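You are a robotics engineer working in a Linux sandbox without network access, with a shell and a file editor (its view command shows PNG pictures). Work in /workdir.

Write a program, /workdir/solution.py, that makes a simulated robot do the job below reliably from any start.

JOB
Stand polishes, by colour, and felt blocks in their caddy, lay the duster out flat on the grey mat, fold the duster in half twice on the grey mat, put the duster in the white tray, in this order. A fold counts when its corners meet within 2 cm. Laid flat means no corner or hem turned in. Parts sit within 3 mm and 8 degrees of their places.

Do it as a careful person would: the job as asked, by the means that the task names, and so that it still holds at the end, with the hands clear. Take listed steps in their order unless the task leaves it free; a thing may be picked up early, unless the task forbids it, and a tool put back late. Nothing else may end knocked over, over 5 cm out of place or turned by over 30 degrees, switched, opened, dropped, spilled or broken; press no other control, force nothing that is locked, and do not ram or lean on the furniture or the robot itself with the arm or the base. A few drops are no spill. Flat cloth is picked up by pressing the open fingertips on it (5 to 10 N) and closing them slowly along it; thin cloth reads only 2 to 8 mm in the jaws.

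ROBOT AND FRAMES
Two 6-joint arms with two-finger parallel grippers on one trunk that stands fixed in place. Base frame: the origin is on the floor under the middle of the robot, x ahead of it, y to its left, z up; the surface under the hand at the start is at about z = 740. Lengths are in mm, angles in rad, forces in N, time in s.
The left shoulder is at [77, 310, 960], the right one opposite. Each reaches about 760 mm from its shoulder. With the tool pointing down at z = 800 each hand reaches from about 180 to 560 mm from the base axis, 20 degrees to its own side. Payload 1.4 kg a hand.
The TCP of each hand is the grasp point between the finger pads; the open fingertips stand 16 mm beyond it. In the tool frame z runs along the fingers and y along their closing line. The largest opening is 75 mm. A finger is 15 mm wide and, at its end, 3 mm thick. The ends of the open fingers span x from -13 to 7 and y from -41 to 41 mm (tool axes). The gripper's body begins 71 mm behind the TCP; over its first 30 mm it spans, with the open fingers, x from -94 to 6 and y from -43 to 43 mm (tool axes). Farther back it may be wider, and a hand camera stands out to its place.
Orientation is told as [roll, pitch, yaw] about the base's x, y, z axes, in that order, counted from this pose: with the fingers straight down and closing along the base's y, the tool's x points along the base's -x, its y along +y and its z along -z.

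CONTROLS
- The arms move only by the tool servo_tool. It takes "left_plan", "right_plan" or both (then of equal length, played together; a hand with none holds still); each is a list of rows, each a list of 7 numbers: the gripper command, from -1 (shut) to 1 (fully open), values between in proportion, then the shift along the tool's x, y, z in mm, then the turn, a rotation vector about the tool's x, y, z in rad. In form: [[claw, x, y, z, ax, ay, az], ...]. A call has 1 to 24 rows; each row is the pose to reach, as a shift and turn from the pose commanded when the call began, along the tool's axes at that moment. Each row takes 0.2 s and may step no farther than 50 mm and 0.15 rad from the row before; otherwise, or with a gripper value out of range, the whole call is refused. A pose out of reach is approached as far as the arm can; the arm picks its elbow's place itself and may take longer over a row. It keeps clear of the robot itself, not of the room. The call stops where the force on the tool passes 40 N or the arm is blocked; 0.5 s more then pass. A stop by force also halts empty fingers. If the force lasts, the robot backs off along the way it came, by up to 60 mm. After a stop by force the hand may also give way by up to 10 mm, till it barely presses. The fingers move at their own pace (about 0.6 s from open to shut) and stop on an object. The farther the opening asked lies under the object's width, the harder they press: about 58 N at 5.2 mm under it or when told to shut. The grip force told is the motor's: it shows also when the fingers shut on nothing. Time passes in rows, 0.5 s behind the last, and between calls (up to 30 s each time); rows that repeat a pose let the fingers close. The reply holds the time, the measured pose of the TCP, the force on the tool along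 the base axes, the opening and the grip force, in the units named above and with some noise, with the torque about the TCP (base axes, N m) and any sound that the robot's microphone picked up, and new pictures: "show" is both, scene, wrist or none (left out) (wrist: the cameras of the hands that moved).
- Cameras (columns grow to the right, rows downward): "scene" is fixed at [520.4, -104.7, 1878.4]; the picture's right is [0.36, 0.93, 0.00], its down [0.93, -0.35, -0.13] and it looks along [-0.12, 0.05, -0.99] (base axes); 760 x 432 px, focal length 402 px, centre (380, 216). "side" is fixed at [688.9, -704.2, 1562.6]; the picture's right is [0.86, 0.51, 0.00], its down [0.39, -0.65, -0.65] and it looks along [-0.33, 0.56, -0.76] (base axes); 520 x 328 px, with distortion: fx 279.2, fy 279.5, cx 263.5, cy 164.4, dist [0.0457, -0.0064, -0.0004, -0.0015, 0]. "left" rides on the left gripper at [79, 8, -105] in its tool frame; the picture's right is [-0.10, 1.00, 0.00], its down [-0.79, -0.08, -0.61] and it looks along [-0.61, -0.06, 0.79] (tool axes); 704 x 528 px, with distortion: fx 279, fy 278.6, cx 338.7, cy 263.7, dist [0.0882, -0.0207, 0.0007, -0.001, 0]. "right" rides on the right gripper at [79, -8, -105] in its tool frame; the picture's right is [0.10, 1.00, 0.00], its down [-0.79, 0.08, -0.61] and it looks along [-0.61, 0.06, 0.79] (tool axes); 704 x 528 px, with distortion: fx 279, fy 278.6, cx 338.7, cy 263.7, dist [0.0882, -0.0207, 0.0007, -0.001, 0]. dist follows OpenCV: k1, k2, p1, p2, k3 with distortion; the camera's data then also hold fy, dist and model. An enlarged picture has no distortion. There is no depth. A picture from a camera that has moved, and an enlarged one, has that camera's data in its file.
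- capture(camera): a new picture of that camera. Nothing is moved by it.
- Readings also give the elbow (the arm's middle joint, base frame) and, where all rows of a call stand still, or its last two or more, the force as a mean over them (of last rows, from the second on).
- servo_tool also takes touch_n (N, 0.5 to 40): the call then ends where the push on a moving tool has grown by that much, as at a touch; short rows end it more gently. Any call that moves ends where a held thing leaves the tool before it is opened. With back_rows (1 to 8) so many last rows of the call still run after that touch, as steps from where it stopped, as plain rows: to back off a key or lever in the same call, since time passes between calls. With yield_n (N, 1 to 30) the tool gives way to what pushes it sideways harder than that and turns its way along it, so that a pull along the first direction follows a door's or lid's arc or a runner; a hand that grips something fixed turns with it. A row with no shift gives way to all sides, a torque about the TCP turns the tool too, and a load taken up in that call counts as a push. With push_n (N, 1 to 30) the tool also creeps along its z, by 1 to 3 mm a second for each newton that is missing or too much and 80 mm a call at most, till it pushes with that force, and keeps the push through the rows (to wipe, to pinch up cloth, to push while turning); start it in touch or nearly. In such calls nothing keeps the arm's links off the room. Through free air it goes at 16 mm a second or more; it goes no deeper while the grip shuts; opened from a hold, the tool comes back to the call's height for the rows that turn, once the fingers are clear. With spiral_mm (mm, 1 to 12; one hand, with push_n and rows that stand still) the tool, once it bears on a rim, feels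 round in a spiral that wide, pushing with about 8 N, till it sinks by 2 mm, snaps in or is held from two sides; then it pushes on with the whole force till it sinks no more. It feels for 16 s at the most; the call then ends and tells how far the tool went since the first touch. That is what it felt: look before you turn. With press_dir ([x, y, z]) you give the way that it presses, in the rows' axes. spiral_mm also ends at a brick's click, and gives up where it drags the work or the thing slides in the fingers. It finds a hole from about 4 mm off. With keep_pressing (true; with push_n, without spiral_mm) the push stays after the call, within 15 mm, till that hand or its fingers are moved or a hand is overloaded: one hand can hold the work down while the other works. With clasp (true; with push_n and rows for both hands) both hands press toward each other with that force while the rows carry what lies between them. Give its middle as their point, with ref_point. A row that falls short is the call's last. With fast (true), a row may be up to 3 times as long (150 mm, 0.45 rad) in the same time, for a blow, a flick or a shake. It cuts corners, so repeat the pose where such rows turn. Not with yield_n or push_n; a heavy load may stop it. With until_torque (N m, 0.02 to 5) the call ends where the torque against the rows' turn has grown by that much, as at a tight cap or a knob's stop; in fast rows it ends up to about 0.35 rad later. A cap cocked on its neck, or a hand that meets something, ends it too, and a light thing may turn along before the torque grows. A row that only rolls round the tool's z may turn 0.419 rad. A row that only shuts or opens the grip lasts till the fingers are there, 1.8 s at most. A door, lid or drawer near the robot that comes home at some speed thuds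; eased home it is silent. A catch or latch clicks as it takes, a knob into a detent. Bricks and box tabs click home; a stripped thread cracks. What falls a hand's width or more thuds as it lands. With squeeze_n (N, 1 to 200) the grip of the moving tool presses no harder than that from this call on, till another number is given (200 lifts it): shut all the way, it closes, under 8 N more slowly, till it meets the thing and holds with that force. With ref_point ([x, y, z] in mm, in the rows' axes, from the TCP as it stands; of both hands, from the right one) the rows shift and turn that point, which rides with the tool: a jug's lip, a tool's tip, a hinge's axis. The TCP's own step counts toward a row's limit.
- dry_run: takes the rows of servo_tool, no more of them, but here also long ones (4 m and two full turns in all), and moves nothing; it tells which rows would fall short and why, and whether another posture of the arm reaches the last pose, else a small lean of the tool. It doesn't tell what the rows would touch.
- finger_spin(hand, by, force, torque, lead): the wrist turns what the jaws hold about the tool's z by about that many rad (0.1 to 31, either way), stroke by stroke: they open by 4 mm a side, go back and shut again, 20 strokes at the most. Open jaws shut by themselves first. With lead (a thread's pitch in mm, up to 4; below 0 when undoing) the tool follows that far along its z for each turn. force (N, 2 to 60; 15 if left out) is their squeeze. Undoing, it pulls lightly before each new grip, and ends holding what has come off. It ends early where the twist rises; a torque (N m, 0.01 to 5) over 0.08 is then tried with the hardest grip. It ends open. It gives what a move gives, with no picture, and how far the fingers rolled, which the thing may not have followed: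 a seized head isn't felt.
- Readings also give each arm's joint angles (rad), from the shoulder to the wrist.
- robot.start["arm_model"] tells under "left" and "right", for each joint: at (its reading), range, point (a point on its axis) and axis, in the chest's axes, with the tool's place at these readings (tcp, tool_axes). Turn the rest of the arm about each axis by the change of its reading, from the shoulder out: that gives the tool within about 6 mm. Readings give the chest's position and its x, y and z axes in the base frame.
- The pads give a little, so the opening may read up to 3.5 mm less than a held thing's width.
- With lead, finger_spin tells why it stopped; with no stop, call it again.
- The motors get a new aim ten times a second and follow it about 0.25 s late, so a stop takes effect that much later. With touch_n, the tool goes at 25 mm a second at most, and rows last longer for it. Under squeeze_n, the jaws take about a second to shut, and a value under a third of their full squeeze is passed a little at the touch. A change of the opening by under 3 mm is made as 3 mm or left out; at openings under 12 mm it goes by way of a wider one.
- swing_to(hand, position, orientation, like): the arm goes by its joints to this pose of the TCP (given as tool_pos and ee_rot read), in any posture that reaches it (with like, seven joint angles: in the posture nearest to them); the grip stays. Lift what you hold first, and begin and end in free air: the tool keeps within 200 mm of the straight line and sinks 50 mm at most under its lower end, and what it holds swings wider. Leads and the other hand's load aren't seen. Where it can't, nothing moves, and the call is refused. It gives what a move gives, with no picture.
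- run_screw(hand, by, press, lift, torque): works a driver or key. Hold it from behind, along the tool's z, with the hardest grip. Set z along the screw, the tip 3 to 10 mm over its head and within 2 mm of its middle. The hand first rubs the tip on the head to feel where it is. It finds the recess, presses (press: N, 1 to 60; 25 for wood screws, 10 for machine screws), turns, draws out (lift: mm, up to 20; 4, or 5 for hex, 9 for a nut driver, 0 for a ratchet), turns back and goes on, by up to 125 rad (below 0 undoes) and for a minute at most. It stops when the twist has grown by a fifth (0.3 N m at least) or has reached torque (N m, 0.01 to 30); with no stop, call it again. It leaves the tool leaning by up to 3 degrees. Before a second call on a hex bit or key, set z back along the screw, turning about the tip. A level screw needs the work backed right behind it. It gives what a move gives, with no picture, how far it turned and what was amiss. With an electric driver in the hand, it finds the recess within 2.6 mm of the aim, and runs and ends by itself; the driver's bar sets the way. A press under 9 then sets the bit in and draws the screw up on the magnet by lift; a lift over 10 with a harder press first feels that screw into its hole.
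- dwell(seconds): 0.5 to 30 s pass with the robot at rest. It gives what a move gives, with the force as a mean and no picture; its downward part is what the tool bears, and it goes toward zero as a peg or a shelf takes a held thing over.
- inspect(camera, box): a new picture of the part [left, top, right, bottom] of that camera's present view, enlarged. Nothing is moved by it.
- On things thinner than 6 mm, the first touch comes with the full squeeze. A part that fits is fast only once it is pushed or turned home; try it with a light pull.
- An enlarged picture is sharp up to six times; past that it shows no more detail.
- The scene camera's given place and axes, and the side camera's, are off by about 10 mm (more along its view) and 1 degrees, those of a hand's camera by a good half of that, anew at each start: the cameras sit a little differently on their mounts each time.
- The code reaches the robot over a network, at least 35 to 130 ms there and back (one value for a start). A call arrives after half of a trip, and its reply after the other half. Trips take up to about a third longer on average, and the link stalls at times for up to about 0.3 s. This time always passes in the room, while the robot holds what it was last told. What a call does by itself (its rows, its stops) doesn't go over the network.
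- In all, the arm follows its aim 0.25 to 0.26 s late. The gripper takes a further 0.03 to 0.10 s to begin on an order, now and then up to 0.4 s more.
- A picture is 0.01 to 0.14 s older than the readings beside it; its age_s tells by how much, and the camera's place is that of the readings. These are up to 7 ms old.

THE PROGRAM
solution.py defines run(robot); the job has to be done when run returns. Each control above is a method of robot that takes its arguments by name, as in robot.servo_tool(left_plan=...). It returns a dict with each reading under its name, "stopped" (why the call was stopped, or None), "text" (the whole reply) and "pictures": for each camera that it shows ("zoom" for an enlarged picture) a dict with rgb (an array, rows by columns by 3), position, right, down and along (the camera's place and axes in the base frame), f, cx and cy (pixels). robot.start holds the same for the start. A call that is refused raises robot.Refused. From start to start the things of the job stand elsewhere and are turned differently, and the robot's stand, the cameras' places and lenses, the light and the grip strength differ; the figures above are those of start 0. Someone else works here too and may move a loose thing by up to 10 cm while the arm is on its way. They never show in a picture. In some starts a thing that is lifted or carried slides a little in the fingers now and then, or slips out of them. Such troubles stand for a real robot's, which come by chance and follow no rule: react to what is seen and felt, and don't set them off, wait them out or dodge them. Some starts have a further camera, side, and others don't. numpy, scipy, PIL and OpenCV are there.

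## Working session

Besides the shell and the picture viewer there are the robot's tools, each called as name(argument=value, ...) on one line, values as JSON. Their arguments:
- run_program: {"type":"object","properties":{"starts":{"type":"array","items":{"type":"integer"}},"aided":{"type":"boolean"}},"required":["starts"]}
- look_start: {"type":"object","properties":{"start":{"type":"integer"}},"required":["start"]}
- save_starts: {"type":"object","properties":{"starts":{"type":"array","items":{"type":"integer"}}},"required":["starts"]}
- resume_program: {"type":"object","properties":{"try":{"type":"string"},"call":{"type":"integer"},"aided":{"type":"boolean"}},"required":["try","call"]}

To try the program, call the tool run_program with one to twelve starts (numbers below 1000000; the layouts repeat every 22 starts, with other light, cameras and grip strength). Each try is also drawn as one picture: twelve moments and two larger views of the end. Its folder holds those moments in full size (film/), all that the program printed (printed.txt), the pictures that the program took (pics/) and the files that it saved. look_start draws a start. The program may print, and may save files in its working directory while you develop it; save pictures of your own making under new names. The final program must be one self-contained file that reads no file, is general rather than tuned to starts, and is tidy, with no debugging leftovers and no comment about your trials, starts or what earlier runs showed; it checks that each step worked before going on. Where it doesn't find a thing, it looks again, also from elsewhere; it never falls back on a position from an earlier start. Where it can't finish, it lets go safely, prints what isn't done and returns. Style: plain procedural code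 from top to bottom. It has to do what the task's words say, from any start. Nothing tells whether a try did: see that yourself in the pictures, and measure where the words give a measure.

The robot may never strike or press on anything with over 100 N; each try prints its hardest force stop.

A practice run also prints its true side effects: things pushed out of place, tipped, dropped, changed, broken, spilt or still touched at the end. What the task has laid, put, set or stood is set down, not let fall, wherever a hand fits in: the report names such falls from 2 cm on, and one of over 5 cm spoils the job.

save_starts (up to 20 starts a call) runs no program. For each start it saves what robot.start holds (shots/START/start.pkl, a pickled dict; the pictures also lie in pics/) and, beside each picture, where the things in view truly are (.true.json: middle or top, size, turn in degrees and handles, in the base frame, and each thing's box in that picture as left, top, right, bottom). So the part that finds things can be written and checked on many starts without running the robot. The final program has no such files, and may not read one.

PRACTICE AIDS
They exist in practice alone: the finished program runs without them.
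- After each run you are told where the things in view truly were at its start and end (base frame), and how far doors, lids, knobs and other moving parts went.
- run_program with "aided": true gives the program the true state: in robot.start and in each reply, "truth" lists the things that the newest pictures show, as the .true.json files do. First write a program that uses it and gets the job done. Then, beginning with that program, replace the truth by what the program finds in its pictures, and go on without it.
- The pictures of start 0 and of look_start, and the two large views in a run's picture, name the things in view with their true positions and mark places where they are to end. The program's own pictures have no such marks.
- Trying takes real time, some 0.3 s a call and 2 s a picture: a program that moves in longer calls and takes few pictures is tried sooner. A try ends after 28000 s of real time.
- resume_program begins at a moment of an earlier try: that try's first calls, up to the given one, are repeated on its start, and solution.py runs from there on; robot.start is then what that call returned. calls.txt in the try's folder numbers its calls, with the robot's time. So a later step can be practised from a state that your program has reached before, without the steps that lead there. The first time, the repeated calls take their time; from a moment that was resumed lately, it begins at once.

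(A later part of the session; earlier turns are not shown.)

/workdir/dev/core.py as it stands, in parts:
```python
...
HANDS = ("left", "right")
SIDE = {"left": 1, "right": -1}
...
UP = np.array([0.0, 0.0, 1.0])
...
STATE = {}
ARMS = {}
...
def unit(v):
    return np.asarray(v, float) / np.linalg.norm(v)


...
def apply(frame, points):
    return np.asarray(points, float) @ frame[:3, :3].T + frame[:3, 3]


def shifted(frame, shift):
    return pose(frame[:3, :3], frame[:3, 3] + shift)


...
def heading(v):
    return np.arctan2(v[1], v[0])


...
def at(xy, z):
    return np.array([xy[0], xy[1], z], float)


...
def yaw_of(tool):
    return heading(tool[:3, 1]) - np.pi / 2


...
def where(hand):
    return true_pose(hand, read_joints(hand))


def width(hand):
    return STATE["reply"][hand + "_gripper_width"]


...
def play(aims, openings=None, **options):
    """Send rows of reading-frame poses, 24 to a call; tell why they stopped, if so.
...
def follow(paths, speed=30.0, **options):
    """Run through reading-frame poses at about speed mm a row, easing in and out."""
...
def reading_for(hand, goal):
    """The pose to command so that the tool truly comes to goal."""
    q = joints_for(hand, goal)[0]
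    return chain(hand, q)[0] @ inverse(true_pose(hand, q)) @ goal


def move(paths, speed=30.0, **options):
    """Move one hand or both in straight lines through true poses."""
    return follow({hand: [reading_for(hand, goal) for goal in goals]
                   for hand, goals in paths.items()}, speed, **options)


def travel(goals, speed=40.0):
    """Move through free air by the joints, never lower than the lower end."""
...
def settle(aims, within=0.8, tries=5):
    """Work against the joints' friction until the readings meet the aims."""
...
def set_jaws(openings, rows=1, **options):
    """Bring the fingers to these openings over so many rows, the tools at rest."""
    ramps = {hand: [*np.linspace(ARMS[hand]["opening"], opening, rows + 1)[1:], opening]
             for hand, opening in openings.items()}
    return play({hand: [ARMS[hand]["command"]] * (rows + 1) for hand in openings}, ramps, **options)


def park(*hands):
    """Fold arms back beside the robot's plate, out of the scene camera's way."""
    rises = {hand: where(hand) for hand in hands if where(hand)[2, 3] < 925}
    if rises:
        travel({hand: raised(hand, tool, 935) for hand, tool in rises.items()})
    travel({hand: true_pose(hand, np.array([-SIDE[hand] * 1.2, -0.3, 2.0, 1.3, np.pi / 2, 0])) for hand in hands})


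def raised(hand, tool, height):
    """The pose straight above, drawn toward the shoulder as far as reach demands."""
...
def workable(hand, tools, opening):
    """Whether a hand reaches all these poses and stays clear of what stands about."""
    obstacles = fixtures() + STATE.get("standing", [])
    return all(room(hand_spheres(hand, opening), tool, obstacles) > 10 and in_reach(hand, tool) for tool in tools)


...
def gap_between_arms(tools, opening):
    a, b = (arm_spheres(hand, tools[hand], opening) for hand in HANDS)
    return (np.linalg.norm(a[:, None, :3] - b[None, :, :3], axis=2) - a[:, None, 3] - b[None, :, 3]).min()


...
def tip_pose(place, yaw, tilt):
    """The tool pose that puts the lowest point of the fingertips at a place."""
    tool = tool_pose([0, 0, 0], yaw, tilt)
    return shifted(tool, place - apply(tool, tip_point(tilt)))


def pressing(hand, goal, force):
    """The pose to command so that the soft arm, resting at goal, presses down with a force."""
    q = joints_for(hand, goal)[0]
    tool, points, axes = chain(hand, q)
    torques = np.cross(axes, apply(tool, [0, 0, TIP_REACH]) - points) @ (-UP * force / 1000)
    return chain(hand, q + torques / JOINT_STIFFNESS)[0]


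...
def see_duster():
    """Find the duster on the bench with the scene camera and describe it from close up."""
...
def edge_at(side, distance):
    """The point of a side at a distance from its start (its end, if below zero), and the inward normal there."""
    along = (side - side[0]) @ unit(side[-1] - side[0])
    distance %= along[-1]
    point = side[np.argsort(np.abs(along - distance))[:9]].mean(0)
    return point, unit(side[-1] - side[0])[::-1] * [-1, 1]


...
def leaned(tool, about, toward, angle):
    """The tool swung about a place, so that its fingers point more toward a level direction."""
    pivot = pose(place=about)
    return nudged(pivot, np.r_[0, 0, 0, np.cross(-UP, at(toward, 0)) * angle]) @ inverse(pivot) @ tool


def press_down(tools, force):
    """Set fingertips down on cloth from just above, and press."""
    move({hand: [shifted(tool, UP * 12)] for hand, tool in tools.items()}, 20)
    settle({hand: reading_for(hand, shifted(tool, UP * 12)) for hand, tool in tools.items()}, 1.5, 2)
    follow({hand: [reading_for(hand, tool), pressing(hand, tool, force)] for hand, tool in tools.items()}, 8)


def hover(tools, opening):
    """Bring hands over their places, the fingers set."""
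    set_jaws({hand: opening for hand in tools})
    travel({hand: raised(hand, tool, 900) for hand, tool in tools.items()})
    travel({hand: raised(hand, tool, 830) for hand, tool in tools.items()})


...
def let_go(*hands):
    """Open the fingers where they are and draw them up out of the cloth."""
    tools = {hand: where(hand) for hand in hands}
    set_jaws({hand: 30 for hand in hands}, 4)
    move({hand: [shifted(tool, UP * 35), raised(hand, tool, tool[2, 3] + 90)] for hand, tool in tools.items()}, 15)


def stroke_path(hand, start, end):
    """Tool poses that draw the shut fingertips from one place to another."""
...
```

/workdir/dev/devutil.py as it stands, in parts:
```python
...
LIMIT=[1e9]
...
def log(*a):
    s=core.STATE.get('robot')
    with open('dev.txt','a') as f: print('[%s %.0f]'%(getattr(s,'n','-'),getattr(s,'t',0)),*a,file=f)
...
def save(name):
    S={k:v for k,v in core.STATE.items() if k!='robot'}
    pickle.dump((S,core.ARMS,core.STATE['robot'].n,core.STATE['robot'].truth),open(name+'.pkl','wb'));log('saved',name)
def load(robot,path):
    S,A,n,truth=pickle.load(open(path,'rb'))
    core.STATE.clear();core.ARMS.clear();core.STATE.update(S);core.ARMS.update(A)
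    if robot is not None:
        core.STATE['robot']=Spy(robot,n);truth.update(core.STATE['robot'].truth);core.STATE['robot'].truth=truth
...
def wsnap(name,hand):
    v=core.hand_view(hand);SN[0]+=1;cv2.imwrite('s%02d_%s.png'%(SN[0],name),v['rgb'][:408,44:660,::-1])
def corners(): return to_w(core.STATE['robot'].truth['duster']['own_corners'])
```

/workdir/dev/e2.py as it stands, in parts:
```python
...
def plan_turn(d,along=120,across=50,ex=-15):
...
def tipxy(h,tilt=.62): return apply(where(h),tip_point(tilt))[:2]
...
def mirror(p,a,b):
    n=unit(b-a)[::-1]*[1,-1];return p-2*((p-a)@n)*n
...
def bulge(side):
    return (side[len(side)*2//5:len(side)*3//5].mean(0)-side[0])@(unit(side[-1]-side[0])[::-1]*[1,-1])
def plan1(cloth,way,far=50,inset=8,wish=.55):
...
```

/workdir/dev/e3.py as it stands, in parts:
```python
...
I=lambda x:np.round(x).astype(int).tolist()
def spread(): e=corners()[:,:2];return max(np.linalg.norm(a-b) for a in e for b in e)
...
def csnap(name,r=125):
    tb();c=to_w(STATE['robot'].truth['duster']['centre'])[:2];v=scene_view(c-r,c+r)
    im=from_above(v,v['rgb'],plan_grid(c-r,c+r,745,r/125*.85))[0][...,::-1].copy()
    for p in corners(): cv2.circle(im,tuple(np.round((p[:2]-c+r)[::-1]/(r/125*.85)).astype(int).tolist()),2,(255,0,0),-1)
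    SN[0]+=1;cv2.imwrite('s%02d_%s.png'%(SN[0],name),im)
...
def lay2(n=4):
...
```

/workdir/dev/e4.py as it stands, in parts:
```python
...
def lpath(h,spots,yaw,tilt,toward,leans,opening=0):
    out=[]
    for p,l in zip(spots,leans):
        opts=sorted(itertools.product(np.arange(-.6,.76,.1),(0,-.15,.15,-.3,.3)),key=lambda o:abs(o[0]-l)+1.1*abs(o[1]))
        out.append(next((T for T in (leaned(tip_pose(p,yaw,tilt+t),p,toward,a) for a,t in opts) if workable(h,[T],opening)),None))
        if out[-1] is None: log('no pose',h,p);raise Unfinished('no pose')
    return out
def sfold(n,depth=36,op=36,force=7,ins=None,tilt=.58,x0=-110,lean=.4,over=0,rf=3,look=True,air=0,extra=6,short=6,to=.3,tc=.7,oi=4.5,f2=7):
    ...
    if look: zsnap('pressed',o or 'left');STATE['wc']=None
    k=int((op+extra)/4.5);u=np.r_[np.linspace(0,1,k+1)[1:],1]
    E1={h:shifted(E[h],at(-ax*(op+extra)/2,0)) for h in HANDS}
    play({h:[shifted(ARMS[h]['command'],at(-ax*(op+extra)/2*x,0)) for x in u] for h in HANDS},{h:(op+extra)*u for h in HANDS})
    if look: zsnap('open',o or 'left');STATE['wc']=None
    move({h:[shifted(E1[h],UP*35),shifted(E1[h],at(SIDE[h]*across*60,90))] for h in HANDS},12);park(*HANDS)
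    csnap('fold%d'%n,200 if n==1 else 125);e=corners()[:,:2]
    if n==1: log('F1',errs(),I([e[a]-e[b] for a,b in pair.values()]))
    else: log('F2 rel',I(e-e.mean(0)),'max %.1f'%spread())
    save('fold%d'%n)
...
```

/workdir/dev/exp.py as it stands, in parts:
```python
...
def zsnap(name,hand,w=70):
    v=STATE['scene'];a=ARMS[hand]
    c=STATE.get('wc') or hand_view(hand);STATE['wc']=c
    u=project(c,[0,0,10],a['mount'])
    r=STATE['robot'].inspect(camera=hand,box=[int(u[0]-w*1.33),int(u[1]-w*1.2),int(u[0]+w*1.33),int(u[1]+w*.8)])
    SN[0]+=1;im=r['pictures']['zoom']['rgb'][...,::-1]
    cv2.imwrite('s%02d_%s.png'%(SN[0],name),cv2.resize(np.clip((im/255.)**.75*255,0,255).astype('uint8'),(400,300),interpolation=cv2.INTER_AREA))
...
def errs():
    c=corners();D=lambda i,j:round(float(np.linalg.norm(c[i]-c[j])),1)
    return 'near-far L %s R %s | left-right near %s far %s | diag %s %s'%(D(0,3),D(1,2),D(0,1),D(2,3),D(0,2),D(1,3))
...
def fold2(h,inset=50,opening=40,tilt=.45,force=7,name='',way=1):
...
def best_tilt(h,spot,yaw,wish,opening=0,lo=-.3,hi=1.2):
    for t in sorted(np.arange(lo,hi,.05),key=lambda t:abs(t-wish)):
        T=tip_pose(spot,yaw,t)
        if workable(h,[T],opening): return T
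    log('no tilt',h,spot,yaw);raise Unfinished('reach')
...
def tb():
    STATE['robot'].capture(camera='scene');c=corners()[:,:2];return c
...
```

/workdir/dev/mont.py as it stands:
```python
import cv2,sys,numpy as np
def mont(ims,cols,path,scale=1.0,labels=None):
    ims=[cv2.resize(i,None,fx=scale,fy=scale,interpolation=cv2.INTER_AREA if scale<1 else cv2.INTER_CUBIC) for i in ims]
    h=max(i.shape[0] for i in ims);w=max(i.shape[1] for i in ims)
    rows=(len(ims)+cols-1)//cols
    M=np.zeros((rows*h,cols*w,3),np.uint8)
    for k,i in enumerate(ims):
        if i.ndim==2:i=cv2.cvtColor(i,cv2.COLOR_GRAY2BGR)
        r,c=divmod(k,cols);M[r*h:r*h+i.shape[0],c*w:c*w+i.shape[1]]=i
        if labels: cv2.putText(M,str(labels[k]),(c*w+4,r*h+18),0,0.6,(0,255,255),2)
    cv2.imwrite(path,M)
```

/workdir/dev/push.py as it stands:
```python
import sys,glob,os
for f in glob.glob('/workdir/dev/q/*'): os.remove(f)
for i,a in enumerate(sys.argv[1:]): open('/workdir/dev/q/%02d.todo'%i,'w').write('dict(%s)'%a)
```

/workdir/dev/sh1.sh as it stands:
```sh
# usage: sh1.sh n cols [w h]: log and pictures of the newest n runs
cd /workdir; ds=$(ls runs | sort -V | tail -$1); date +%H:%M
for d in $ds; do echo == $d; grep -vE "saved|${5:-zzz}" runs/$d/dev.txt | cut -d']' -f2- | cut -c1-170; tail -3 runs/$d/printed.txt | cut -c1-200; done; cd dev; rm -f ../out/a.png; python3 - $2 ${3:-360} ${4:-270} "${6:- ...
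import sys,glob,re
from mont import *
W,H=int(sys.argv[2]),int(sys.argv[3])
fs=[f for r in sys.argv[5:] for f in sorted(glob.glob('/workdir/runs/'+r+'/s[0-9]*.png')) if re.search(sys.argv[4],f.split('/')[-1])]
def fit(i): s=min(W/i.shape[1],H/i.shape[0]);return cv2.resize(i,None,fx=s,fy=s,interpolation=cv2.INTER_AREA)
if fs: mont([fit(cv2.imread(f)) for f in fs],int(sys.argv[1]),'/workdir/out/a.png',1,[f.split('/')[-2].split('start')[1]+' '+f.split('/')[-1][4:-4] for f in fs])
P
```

View /workdir/out/a.png

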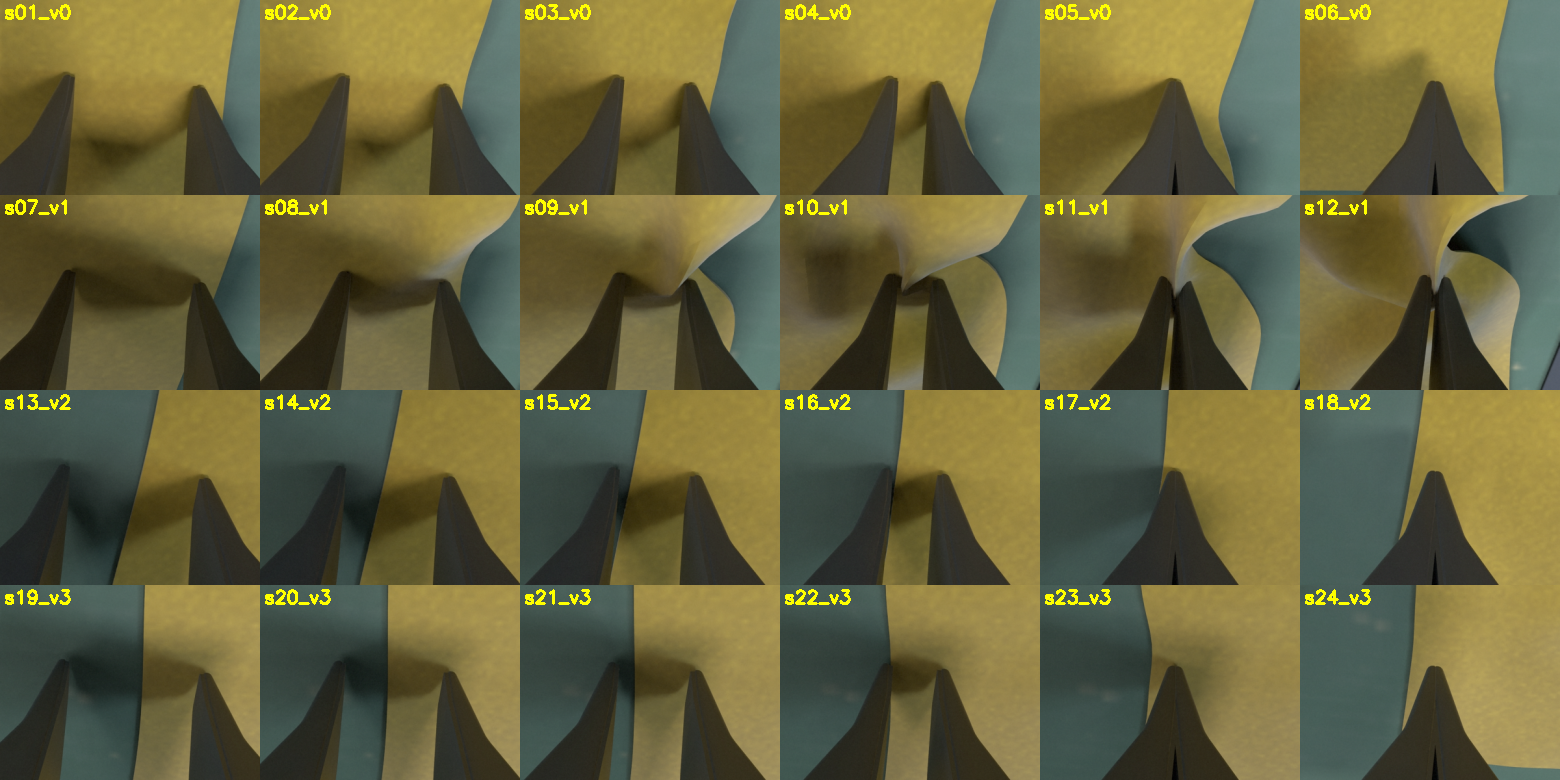

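```bash
cd /workdir/dev; sed -n 209,213p exp.py; sed -n 287,290p exp.py; sed -n 324,325p exp.py; sed -n 107,109p exp.py
cat > e5.py <<'P'
from e4 import *
def zs(name,h): zsnap(name,h);STATE['wc']=None
def vfold(n,depth=21,op=32,force=7,tilt=.58,to=-.28,tc=.7,oi=4,ci=18,ins1=9,lean=.4,short=8,zr=8,zs_=2,sweep=45,rf=0,look=True,drag=True,wide=44,back=0):
    m=STATE['mat'][:2,3];d=see_duster();c=d['corners'];c0=corners()[:,:2]
    ax=unit(c[1]+c[2]-c[0]-c[3]);across=np.array([-ax[1],ax[0]]);o=STATE.get('open') if n==2 else None;eye=o or 'left'
    ins={h:ins1 if n==1 else oi if h==o else ci for h in HANDS};TL={h:tilt if n==1 else to if h==o else tc for h in HANDS}
    order=np.argsort(c0@ax);held,free=order[:2],order[2:];f=depth+op/2
    S={};G={};Y={};C={'right':c[0],'left':c[3]}
    for h,side,sg in (('right',d['sides'][0],1),('left',d['sides'][2],-1)):
        inw=-SIDE[h]*across;S[h]=edge_at(side,sg*depth)[0]+inw*ins[h];Y[h]=heading(inw)
        if h==o: t=edge_at(side,sg*(depth+25))[0]-edge_at(side,sg*(depth-12))[0];Y[h]=heading(t*sg)+np.pi/2
        G[h]=best_tilt(h,at(S[h],743 if h==o else 742+n),Y[h],TL[h],op,-.4,.76)
    mid=c.mean(0);sh=np.array([m[0]-150-mid[0],0]) if drag else np.zeros(2);U=150-f
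    rel=lambda h,x,z,s=0:at(S[h]+sh+s+ax*(x-depth),742+z)
    TL2={h:max(TL[h],.3) for h in HANDS}
    log('gap',round(gap_between_arms(G,op)))
    set_jaws({h:op for h in HANDS});travel({h:raised(h,shifted(G[h],at(SIDE[h]*across*40,0)),900) for h in HANDS});travel({h:raised(h,shifted(G[h],at(SIDE[h]*across*10,0)),830) for h in HANDS})
    press_down(G,force);t0=[tipxy(h,TL[h])-S[h] for h in HANDS]
    if look: zs('press',eye)
    set_jaws({h:0 for h in HANDS},int(op/4.5));c1=tb();w=[width(h) for h in HANDS]
    move({h:[shifted(G[h],UP*15)] for h in HANDS},10)
    log('V%d W'%n,w,[width(h) for h in HANDS],'tip',I(t0),'g',I(((c1-c0)@ax)[order]))
    if look: zs('up',eye)
    if min(width(h) for h in HANDS)<1: return
    xh=max(m[0]-200,215)-(mid[0]+sh[0])+150
    pts=((xh+20,60),(xh,115),(xh,135),(xh+5,U+6),(140,U+2)) if drag else ((60,60),(140,U+2))
    move({h:lpath(h,[rel(h,*p) for p in pts],Y[h],TL2[h],ax,[0]*5) for h in HANDS},14)
    csnap('half',200);e=corners();far=see_far=None
    if n==1:
        pair={h:(held[np.argmax(SIDE[h]*c0[held,1])],free[np.argmax(SIDE[h]*e[free,1])]) for h in HANDS};s={h:e[b,:2]-c0[a]-sh-ax*300 for h,(a,b) in pair.items()}
        gap_=(s['left']-s['right'])@across;s={h:s[h]-SIDE[h]*across*gap_/2-ax*short for h in HANDS}
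    else: s={h:e[free,:2].mean(0)-c0[held].mean(0)-sh-ax*(300+short) for h in HANDS}
    log('V half',I(list(s.values())),'z',I(e[order,2]-742),[width(h) for h in HANDS])
    X=300-f+depth-depth
    arc=[(150+U*np.sin(a)*.97,max(U*np.cos(a)*.97,0)) for a in (.35,.7,1.0,1.25)]+[(X-2,zr+2*n+8),(X,zr+2*n)]
    P={h:lpath(h,[rel(h,*p,s[h]) for p in arc],Y[h],TL2[h],-ax,[.1,.2,lean,lean,lean,lean]) for h in HANDS}
    move(P,10);settle({h:reading_for(h,P[h][-1]) for h in HANDS},1.5,2);q=tb()
    log('V over lowmoved',I(q[free]-e[free,:2]),'lean',[round(float(-where(h)[:2,2]@ax),2) for h in HANDS])
    if look: zs('over',eye)
    k=int(wide/6);u=np.r_[np.linspace(0,1,k+1)[1:],1]
    play({h:[shifted(ARMS[h]['command'],at(ax*(wide/2-back)*x,0)) for x in u] for h in HANDS},{h:wide*u for h in HANDS})
    if look: zs('open',eye)
    if sweep:
        E={h:lpath(h,[rel(h,X+wide/2-back+x,2*n+zs_,s[h]) for x in (0,sweep)],Y[h],TL2[h],-ax,[0,0],wide) for h in HANDS}
        if rf: follow({h:[pressing(h,T,rf) for T in E[h]] for h in HANDS},7)
        else: move(E,7)
        if look: zs('swept',eye)
    move({h:[shifted(where(h),UP*35),shifted(where(h),at(SIDE[h]*across*60,90))] for h in HANDS},12);park(*HANDS)
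    csnap('fold%d'%n,200 if n==1 else 125);e=corners()[:,:2]
    if n==1: log('F1',errs(),I([e[a]-e[b] for a,b in pair.values()]));STATE['open']='left'
    else: log('F2 rel',I((e-e.mean(0))[order]),'max %.1f'%spread())
    save('fold%d'%n)
P
cat > ../solution.py <<'P'
import sys,os; sys.path.insert(0,'/workdir/dev')
from e5 import *
def run(robot):
    try:
        load(robot,'/workdir/runs/055_start39/laid.pkl');LIMIT[0]=600
        vfold(1)
    except Exception as e:
        import traceback;log('EXC',traceback.format_exc()[-400:])
P
grep saved ../runs/055_*/dev.txt | grep laid
```

```text
def best_tilt(h,spot,yaw,wish,opening=0,lo=-.3,hi=1.2):
    for t in sorted(np.arange(lo,hi,.05),key=lambda t:abs(t-wish)):
        T=tip_pose(spot,yaw,t)
        if workable(h,[T],opening): return T
    log('no tilt',h,spot,yaw);raise Unfinished('reach')
def pop():
    for f in sorted(glob.glob('/workdir/dev/q/*.todo')):
        try: os.rename(f,f[:-4]+'taken');p=eval(open(f[:-4]+'taken').read());log('PARAM',p);return p
        except OSError: pass
def tb():
    STATE['robot'].capture(camera='scene');c=corners()[:,:2];return c
def errs():
    c=corners();D=lambda i,j:round(float(np.linalg.norm(c[i]-c[j])),1)
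    return 'near-far L %s R %s | left-right near %s far %s | diag %s %s'%(D(0,3),D(1,2),D(0,1),D(2,3),D(0,2),D(1,3))
../runs/055_start1/dev.txt:[93 173] saved laid
../runs/055_start11/dev.txt:[104 200] saved laid
../runs/055_start15/dev.txt:[91 158] saved laid
../runs/055_start17/dev.txt:[103 178] saved laid
../runs/055_start23/dev.txt:[92 175] saved laid
../runs/055_start27/dev.txt:[94 168] saved laid
../runs/055_start39/dev.txt:[91 159] saved laid
../runs/055_start5/dev.txt:[94 169] saved laid
```

resume_program(try="055_start39", call=91, aided=true)

```text
start 39: the program ran to its end; ended at 209 s after 36 calls; force stops 0; side effects: none; picture: runs/062_start39/film.png
truly, at the start (base frame, mm): polish caddy middle [547.0, 505.0, 757.0], turned -78.0 degrees; coarse polish middle [371.0, 515.0, 786.0], turned 88.0 degrees; medium polish middle [374.0, 378.0, 786.0], turned -178.0 degrees; fine polish middle [378.0, 587.0, 786.0], turned -29.0 degrees; felt block middle [310.0, 519.0, 772.0], turned -108.0 degrees; felt block middle [445.0, 428.0, 772.0], turned -136.0 degrees; duster middle [393.0, -177.0, 740.0], its own corners [[241.0, -16.0, 735.0], [237.0, -318.0, 727.0], [537.0, -331.0, 741.0], [543.0, -30.0, 742.0]], 100% lying open; grey mat top [475.0, 170.0, 742.0], turned -90.0 degrees; white tray top [660.0, -178.0, 744.0], turned -83.0 degrees
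truly, at the end (base frame, mm): polish caddy middle [547.0, 505.0, 757.0], turned -78.0 degrees; coarse polish middle [371.0, 515.0, 786.0], turned 88.0 degrees; medium polish middle [374.0, 378.0, 786.0], turned -178.0 degrees; fine polish middle [378.0, 587.0, 786.0], turned -29.0 degrees; felt block middle [310.0, 519.0, 772.0], turned -108.0 degrees; felt block middle [445.0, 428.0, 772.0], turned -136.0 degrees; duster middle [430.0, 134.0, 745.0], its own corners [[418.0, 285.0, 745.0], [470.0, -2.0, 747.0], [502.0, -8.0, 743.0], [491.0, 287.0, 744.0]], 47% lying open; grey mat top [475.0, 170.0, 742.0], turned -90.0 degrees; white tray top [660.0, -178.0, 744.0], turned -83.0 degrees
```

```bash
cd /workdir/dev; sh sh1.sh 1 4 340 255
```

```text
06:43
== 062_start39
 gap 184
 V1 W [1.9, 1.7] [1.7, 1.7] tip [[2, 1], [-2, -3]] g [22, 11, -11, -31]
 V half [[-9, -11], [-8, -11]] z [113, 104, 2, 1] [1.9, 1.7]
 V over lowmoved [[1, -4], [0, -2]] lean [0.25, 0.32]
 call 123 servo_tool stopped: None ['left hand out of reach, approached as far as the arm can: row 12 (row 12: joint 4 at its end (1 is at the shoulder); short by 5.0 mm 
 F1 near-far L 73.0 R 32.8 | left-right near 291.7 far 295.2 | diag 304.8 289.8 [[-73, -2], [-32, 6]]
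```

View /workdir/out/a.png

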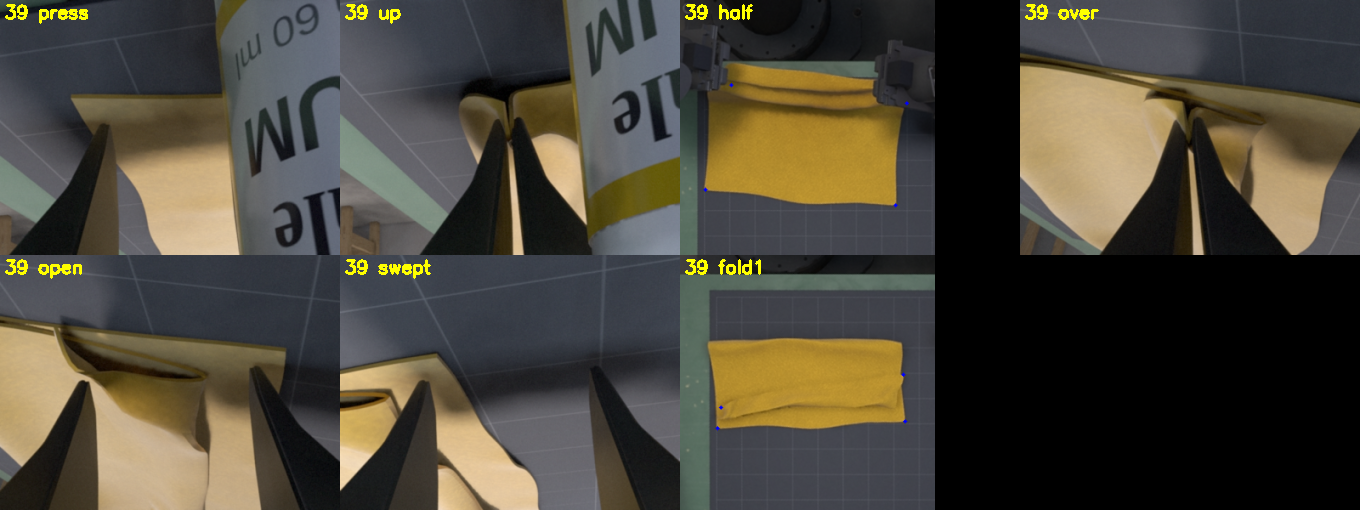

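```bash
cd /workdir/dev; cat >> e5.py <<'P'
def mfold(op=40,opc=40,force=7,fc=7,oi=7,ci=18,to=-.42,tc=.72,endx=-150,top=150,run=190,order='S',share=.3,bias=0,look=2,lean=.3,pull=0,speed=12):
    m=STATE['mat'][:2,3];d=see_duster();c=d['corners'];c0=corners()[:,:2]
    o=STATE['open'];k=[h for h in HANDS if h!=o][0];oc=c[:2] if o=='right' else c[:1:-1];cc=c[2:] if o=='right' else c[:2]
    ax=unit(oc[1]-oc[0]);across=np.array([-ax[1],ax[0]])
    G={};P={};S={};O={o:op,k:opc};TL={o:to,k:tc};F={o:force,k:fc}
    srt=np.argsort(c0@ax);Bs=(2,3) if o=='left' else (0,1);ix=[*sorted(srt[:2],key=lambda i:i not in Bs),*sorted(srt[2:],key=lambda i:i not in Bs)]
    for h,side in (('right',d['sides'][0]),('left',d['sides'][2])):
        mid=oc.mean(0)+(h!=o)*share*(cc.mean(0)-oc.mean(0))+ax*bias
        inw=-SIDE[h]*across;st=S[h]=side[np.argsort(np.abs((side-mid)@ax))[:7]].mean(0)+inw*(oi if h==o else ci)
        G[h]=best_tilt(h,at(st,743 if h==o else 744),heading(inw),TL[h],O[h],-.6,.8);TL[h]=float(np.arcsin(G[h][:2,2]@inw))
        en=st+[m[0]+endx-d['middle'][0],0]-inw*pull
        spots=[at(st,795),at(st*.7+(en+ax*run)*.3,742+top*.72),*[at(en+ax*run*a,742+z) for a,z in ((1,top),(.92,top-12),(.72,top*.8),(.48,top*.58),(.26,top*.35),(.1,22),(0,11))]]
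        P[h]=[]
        for p,l in zip(spots,[0,.1,.2,.2,.25]+[lean]*4):
            opts=sorted(itertools.product(np.arange(-.6,.76,.1),(0,-.1,.1,.2,.3)),key=lambda o:abs(o[0]-l)+2*abs(o[1]))
            P[h].append(next(T for T in (leaned(tip_pose(p,heading(inw),TL[h]+t),p,ax,a) for a,t in opts) if workable(h,[T],0)))
    log('tilt',np.round([TL[o],TL[k]],2).tolist(),'gap',round(gap_between_arms(G,op)),[round(gap_between_arms({h:P[h][i] for h in HANDS},0)) for i in (2,8)],'B-T',I([c0[ix[0]]-c0[ix[1]],c0[ix[2]]-c0[ix[3]]]))
    set_jaws(O);travel({h:raised(h,shifted(G[h],at(SIDE[h]*across*50,0)),900) for h in HANDS});move({h:[shifted(G[h],at(SIDE[h]*across*15,60))] for h in HANDS})
    press_down(G,force)
    if fc!=force: follow({k:[pressing(k,G[k],fc)]},8)
    t0=[tipxy(h,TL[h])-S[h] for h in (o,k)]
    if look>1: zs('pressO',o)
    for hs in {'S':[HANDS],'O':[[o],[k]],'C':[[k],[o]]}[order]: set_jaws({h:0 for h in hs},int(max(O[h] for h in hs)/4.5))
    q=tb();t={h:tipxy(h,TL[h]) for h in HANDS}
    log('M W',[width(o),width(k)],'tip',I(t0),'g',I(((q-c0)@ax)[ix]),'pred',I([q[ix[j+2]]-mirror(q[ix[j]],t['left'],t['right']) for j in (0,1)]))
    move({h:[shifted(G[h],UP*15)] for h in HANDS},10)
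    if look>1: zs('upO',o);zs('upC',k)
    move({h:P[h][:3] for h in HANDS},speed);tb();z=corners();log('M hang',I(z[ix]-z.mean(0)),I(z[:,2].min()-742),[width(o),width(k)])
    if look: wsnap('hang',k)
    move({h:P[h][3:] for h in HANDS},speed);q=tb();w=[width(o),width(k)]
    let_go(*HANDS);move({h:[shifted(where(h),at(SIDE[h]*across*60,20))] for h in HANDS});park(*HANDS)
    csnap('fold2');e=corners()[:,:2];log('F2 down',I((q-q.mean(0))[ix]),w,'rel',I((e-e.mean(0))[ix]),'max %.1f'%spread());save('fold2')
P
cat > ../solution.py <<'P'
import sys,os; sys.path.insert(0,'/workdir/dev')
from e5 import *
def run(robot):
    try:
        p=pop();load(robot,'/workdir/runs/055_start%d/turned.pkl'%p.pop('s'));LIMIT[0]=700;log(p)
        mfold(**p)
    except Exception as e:
        import traceback;log('EXC',traceback.format_exc()[-400:])
P
grep saved ../runs/055_*/dev.txt | grep turned; grep -h "F1" ../runs/055_*/dev.txt | cut -c1-60; python3 push.py "s=39"
```

```text
../runs/055_start1/dev.txt:[129 252] saved turned
../runs/055_start15/dev.txt:[125 234] saved turned
../runs/055_start17/dev.txt:[181 338] saved turned
../runs/055_start23/dev.txt:[126 254] saved turned
../runs/055_start27/dev.txt:[186 350] saved turned
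../runs/055_start39/dev.txt:[167 310] saved turned
../runs/055_start5/dev.txt:[131 252] saved turned
[112 216] F1 near-far L 10.1 R 5.9 | left-right near 303.2 f
[110 204] F1 near-far L 25.0 R 5.7 | left-right near 302.6 f
[165 304] F1 near-far L 5.2 R 2.8 | left-right near 297.9 fa
[110 218] F1 near-far L 8.8 R 5.5 | left-right near 303.5 fa
[170 319] F1 near-far L 9.6 R 5.5 | left-right near 303.1 fa
[151 277] F1 near-far L 5.2 R 2.8 | left-right near 297.1 fa
[114 220] F1 near-far L 8.3 R 6.2 | left-right near 303.1 fa
```

resume_program(try="055_start39", call=167, aided=true)

```text
start 39: the program ran to its end; ended at 345 s after 29 calls; force stops 0; side effects: none; picture: runs/063_start39/film.png
truly, at the start (base frame, mm): polish caddy middle [547.0, 505.0, 757.0], turned -78.0 degrees; coarse polish middle [371.0, 515.0, 786.0], turned 88.0 degrees; medium polish middle [374.0, 378.0, 786.0], turned -178.0 degrees; fine polish middle [378.0, 587.0, 786.0], turned -29.0 degrees; felt block middle [310.0, 519.0, 772.0], turned -108.0 degrees; felt block middle [445.0, 428.0, 772.0], turned -136.0 degrees; duster middle [393.0, -177.0, 740.0], its own corners [[241.0, -16.0, 735.0], [237.0, -318.0, 727.0], [537.0, -331.0, 741.0], [543.0, -30.0, 742.0]], 100% lying open; grey mat top [475.0, 170.0, 742.0], turned -90.0 degrees; white tray top [660.0, -178.0, 744.0], turned -83.0 degrees
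truly, at the end (base frame, mm): polish caddy middle [547.0, 505.0, 757.0], turned -78.0 degrees; coarse polish middle [371.0, 515.0, 786.0], turned 88.0 degrees; medium polish middle [374.0, 378.0, 786.0], turned -178.0 degrees; fine polish middle [378.0, 587.0, 786.0], turned -29.0 degrees; felt block middle [310.0, 519.0, 772.0], turned -108.0 degrees; felt block middle [445.0, 428.0, 772.0], turned -136.0 degrees; duster middle [465.0, 105.0, 744.0], its own corners [[616.0, 178.0, 745.0], [319.0, 178.0, 745.0], [317.0, 177.0, 743.0], [615.0, 174.0, 743.0]], 53% lying open; grey mat top [475.0, 170.0, 742.0], turned -90.0 degrees; white tray top [660.0, -178.0, 744.0], turned -83.0 degrees
```

```bash
cd /workdir/dev; sh sh1.sh 1 5 300 225 PARAM
```

```text
06:46
== 063_start39
 {}
 tilt [-0.4, 0.7] gap -26 [-26, -25] B-T [[-2, -1], [-1, -4]]
 call 172 servo_tool stopped: None ['left hand out of reach, approached as far as the arm can: row 4 (row 4: the arm would meet the other arm; short by 19.0 mm and 0.0 ra
 call 173 servo_tool stopped: None ['left hand out of reach, approached as far as the arm can: row 3 (row 3: the arm would meet the other arm; short by 8.0 mm and 0.0 rad
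 call 174 servo_tool stopped: stopped in row 1 (left hand): the arm was blocked (forearm on the other arm); the commanded pose is now the measured one ['left hand out of 
 call 175 servo_tool stopped: None ['left hand out of reach, approached as far as the arm can: row 2 (row 2: the arm would meet the other arm; short by 6.0 mm and 0.0 rad
 M W [0.0, 0.0] tip [[1, 19], [1, -5]] g [0, 0, 0, 0] pred [[-5, 5], [-3, 8]]
 call 180 servo_tool stopped: None ['left hand out of reach, approached as far as the arm can: row 1 (row 1: the arm would meet the other arm; short by 4.0 mm and 0.0 rad
 call 185 servo_tool stopped: None ['right hand out of reach, approached as far as the arm can: row 11 (row 11: the arm would meet the other arm; short by 5.0 mm and 0.0 
 M hang [[-150, 0, -1], [-148, 1, 1], [148, -3, -1], [149, 1, 1]] 1 [0.0, 0.0]
 call 188 servo_tool stopped: None ['left hand out of reach, approached as far as the arm can: row 15 (row 15: the arm would meet the other arm; short by 4.0 mm and 0.0 r
 call 191 servo_tool stopped: None ['right hand out of reach, approached as far as the arm can: row 1 (row 1: the arm would meet the other arm; short by 5.0 mm and 0.0 ra
 F2 down [[-150, 0], [-148, 1], [148, -3], [149, 1]] [0.0, 0.0] rel [[-150, 0], [-148, 1], [148, -3], [149, 1]] max 299.0
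```

View /workdir/out/a.png

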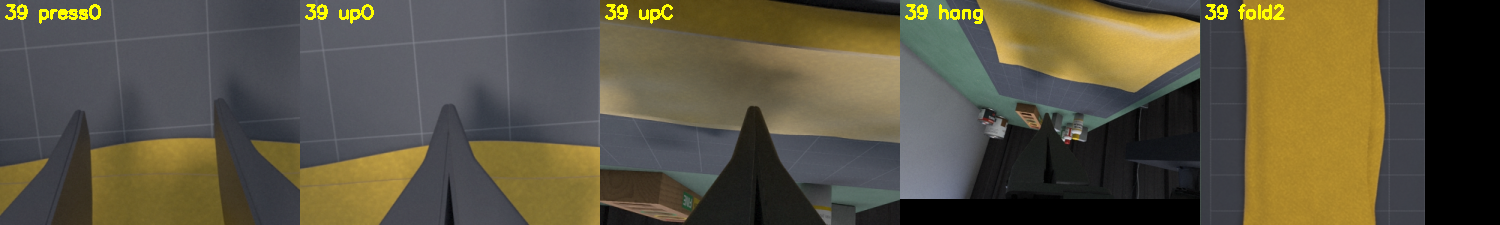

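```bash
cd /workdir/dev; sed -i 's/oi=7,ci=18,to=-.42,tc=.72/oi=9,ci=18,to=.3,tc=.72/' e5.py; python3 push.py "s=39"
```

```text
(no output)
```

resume_program(try="055_start39", call=167, aided=true)

```text
start 39: the program ran to its end; ended at 357 s after 30 calls; force stops 0; side effects: none; picture: runs/064_start39/film.png
truly, at the start (base frame, mm): polish caddy middle [547.0, 505.0, 757.0], turned -78.0 degrees; coarse polish middle [371.0, 515.0, 786.0], turned 88.0 degrees; medium polish middle [374.0, 378.0, 786.0], turned -178.0 degrees; fine polish middle [378.0, 587.0, 786.0], turned -29.0 degrees; felt block middle [310.0, 519.0, 772.0], turned -108.0 degrees; felt block middle [445.0, 428.0, 772.0], turned -136.0 degrees; duster middle [393.0, -177.0, 740.0], its own corners [[241.0, -16.0, 735.0], [237.0, -318.0, 727.0], [537.0, -331.0, 741.0], [543.0, -30.0, 742.0]], 100% lying open; grey mat top [475.0, 170.0, 742.0], turned -90.0 degrees; white tray top [660.0, -178.0, 744.0], turned -83.0 degrees
truly, at the end (base frame, mm): polish caddy middle [547.0, 505.0, 757.0], turned -78.0 degrees; coarse polish middle [371.0, 515.0, 786.0], turned 88.0 degrees; medium polish middle [374.0, 378.0, 786.0], turned -178.0 degrees; fine polish middle [378.0, 587.0, 786.0], turned -29.0 degrees; felt block middle [310.0, 519.0, 772.0], turned -108.0 degrees; felt block middle [445.0, 428.0, 772.0], turned -136.0 degrees; duster middle [389.0, 106.0, 749.0], its own corners [[465.0, 183.0, 748.0], [452.0, 171.0, 743.0], [460.0, 175.0, 745.0], [464.0, 175.0, 746.0]], 26% lying open; grey mat top [475.0, 170.0, 742.0], turned -90.0 degrees; white tray top [660.0, -178.0, 744.0], turned -83.0 degrees
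```

```bash
cd /workdir/dev; sh sh1.sh 1 5 300 225 PARAM
```

```text
06:48
== 064_start39
 {}
 tilt [0.3, 0.7] gap 14 [14, 14] B-T [[-2, -1], [-1, -4]]
 M W [5.7, 1.9] tip [[-1, 0], [-1, -2]] g [17, 17, -16, -16] pred [[-3, 4], [1, 9]]
 M hang [[-19, 5, -2], [-20, 0, 3], [15, -5, -1], [25, 0, 1]] 10 [5.3, 1.9]
 F2 down [[0, -1], [-8, -5], [4, -1], [5, 7]] [5.3, 1.9] rel [[0, -1], [-8, -5], [4, -1], [5, 7]] max 17.7
```

View /workdir/out/a.png

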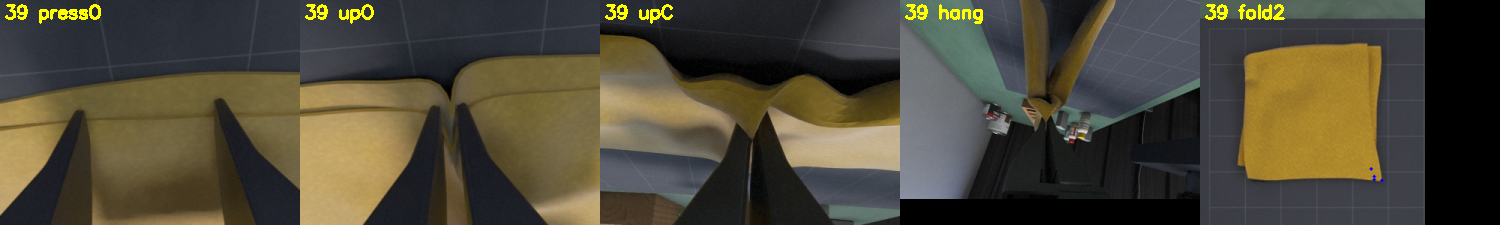

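```bash
cd /workdir/dev; cat >> e5.py <<'P'
def nudge(h,start,vec,force,pin=None,ix=(1,2,3,0)):
    c0=tb();ix=list(ix)
    path=stroke_path(h,start,start+np.array(vec,float));path=[shifted(T,UP*4) for T in path]
    if pin:
        g,T=pin;hover({g:T},ARMS[g]['opening']);press_down({g:T},6)
    hover({h:path[0]},0);press_down({h:path[0]},force);t0=tipxy(h)
    follow({h:[pressing(h,T,force) for T in path[1:]]},5);settle({},1);t1=tipxy(h)
    move({h:[shifted(where(h),UP*30)]},8)
    if pin: move({g:[shifted(where(g),UP*30)]},8);park(g)
    c1=tb();log('N',h,vec,force,'tip',I(t1-t0),'moved',I((c1-c0)[ix]),'max %.1f'%spread())
def nudgelab():
    tb();z=corners();ix=np.argsort(z[:,2]);log('order',I(ix),I(z[ix]-z.mean(0)))
    for off,vec,f in (((-35,-35),(0,-15),3),((-35,-35),(0,15),3),((-35,-35),(-15,0),3),((-35,-35),(15,0),3),((-35,-35),(0,-15),1.5),((-35,-35),(0,15),8),((-35,-110),(15,0),3),((-35,-110),(-15,0),3)):
        nudge('left',corners()[ix[-1],:2]+off,vec,f,ix=ix)
    park('left');csnap('after')
P
cat > ../solution.py <<'P'
import sys,os; sys.path.insert(0,'/workdir/dev')
from e5 import *
def run(robot):
    try:
        load(robot,'/workdir/runs/064_start39/fold2.pkl');LIMIT[0]=700
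        nudgelab()
    except Exception as e:
        import traceback;log('EXC',traceback.format_exc()[-400:])
P
grep saved ../runs/064*/dev.txt
```

```text
[197 357] saved fold2
```

resume_program(try="064_start39", call=197, aided=true)

```text
start 39: the program ran to its end; ended at 462 s after 87 calls; force stops 0; side effects: none; picture: runs/065_start39/film.png
truly, at the start (base frame, mm): polish caddy middle [547.0, 505.0, 757.0], turned -78.0 degrees; coarse polish middle [371.0, 515.0, 786.0], turned 88.0 degrees; medium polish middle [374.0, 378.0, 786.0], turned -178.0 degrees; fine polish middle [378.0, 587.0, 786.0], turned -29.0 degrees; felt block middle [310.0, 519.0, 772.0], turned -108.0 degrees; felt block middle [445.0, 428.0, 772.0], turned -136.0 degrees; duster middle [393.0, -177.0, 740.0], its own corners [[241.0, -16.0, 735.0], [237.0, -318.0, 727.0], [537.0, -331.0, 741.0], [543.0, -30.0, 742.0]], 100% lying open; grey mat top [475.0, 170.0, 742.0], turned -90.0 degrees; white tray top [660.0, -178.0, 744.0], turned -83.0 degrees
truly, at the end (base frame, mm): polish caddy middle [547.0, 505.0, 757.0], turned -78.0 degrees; coarse polish middle [371.0, 515.0, 786.0], turned 88.0 degrees; medium polish middle [374.0, 378.0, 786.0], turned -178.0 degrees; fine polish middle [378.0, 587.0, 786.0], turned -29.0 degrees; felt block middle [310.0, 519.0, 772.0], turned -108.0 degrees; felt block middle [445.0, 428.0, 772.0], turned -136.0 degrees; duster middle [376.0, 99.0, 748.0], its own corners [[450.0, 179.0, 748.0], [438.0, 165.0, 743.0], [446.0, 170.0, 745.0], [450.0, 170.0, 746.0]], 26% lying open; grey mat top [475.0, 170.0, 742.0], turned -90.0 degrees; white tray top [660.0, -178.0, 744.0], turned -83.0 degrees
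```

```bash
cd /workdir/dev; sh sh1.sh 1 5 300 225 PARAM
```

```text
06:53
== 065_start39
 order [1, 2, 3, 0] [[-8, -5, -2], [0, -1, 0], [4, -1, 0], [5, 7, 2]]
 N left (0, -15) 3 tip [1, -11] moved [[0, -12], [0, -12], [1, -12], [1, -12]] max 18.4
 N left (0, 15) 3 tip [4, 8] moved [[-5, 12], [-5, 12], [-6, 12], [-6, 13]] max 18.4
 N left (-15, 0) 3 tip [-6, -1] moved [[-14, 4], [-15, 5], [-14, 6], [-16, 5]] max 17.8
 N left (15, 0) 3 tip [11, 0] moved [[10, -3], [11, -3], [10, -3], [12, -3]] max 19.1
 N left (0, -15) 1.5 tip [1, -14] moved [[3, -13], [3, -14], [3, -15], [3, -14]] max 18.4
 N left (0, 15) 8 tip [1, 3] moved [[-10, 8], [-10, 9], [-9, 9], [-11, 9]] max 18.4
 N left (15, 0) 3 tip [11, 0] moved [[6, -1], [6, 0], [5, 0], [5, 0]] max 18.6
 N left (-15, 0) 3 tip [-8, -2] moved [[-4, -1], [-4, -2], [-4, -2], [-3, -2]] max 18.4
```

```bash
cd /workdir/dev; cat >> e5.py <<'P'
def fold1d(wish=.35,op=36,inset=8,force=7):
    d=see_duster();way=1 if bulge(d['sides'][1])>bulge(d['sides'][3]) else -1
    G,P=plan1(d,way,inset=inset,wish=wish)
    for h in HANDS:
        y=yaw_of(G[h]);st=apply(G[h],[7,0,16]);G[h]=best_tilt(h,st,y,wish,op,.2,.76)
    c0=corners();hover(G,op);press_down(G,force);t0=[tipxy(h)-apply(G[h],[7,0,16])[:2] for h in HANDS]
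    set_jaws({h:0 for h in HANDS},8);tb();g=(corners()-c0)[:,0];move({h:[shifted(G[h],UP*15)] for h in HANDS},10)
    log('W1',way,[width(h) for h in HANDS],'tilt',[round(float(np.arccos(-G[h][2,2])),2) for h in HANDS],'tip',I(t0),'g',I(g));move(P,15);let_go(*HANDS);park(*HANDS);csnap('fold1',200)
    e=corners()[:,:2];log('F1',I([e[0]-e[3],e[1]-e[2]]))
    STATE['open']='left' if way>0 else 'right'
def turn4(force=5,**k):
    d=see_duster();sc,sa,sb,a,b=plan_turn(d,**k);P={'left':a,'right':b}
    hover({h:P[h][0] for h in HANDS},0);press_down({h:P[h][0] for h in HANDS},force)
    follow({h:[pressing(h,T,force) for T in P[h][1:]] for h in HANDS},10)
    move({h:[P[h][-1],shifted(P[h][-1],UP*30)] for h in HANDS},8);park(*HANDS)
def guarded(f):
    def run(robot):
        try: f(robot)
        except Exception as e:
            import traceback;log('EXC',traceback.format_exc()[-300:])
    return run
P
cat > ../solution.py <<'P'
import sys,os; sys.path.insert(0,'/workdir/dev')
from e5 import *
@guarded
def run(robot):
    cal(robot);LIMIT[0]=480
    if not lay2(3): return
    save('laid');fold1d();save('fold1');turn4();save('turned');mfold(look=2)
P
```

```text
(no output)
```

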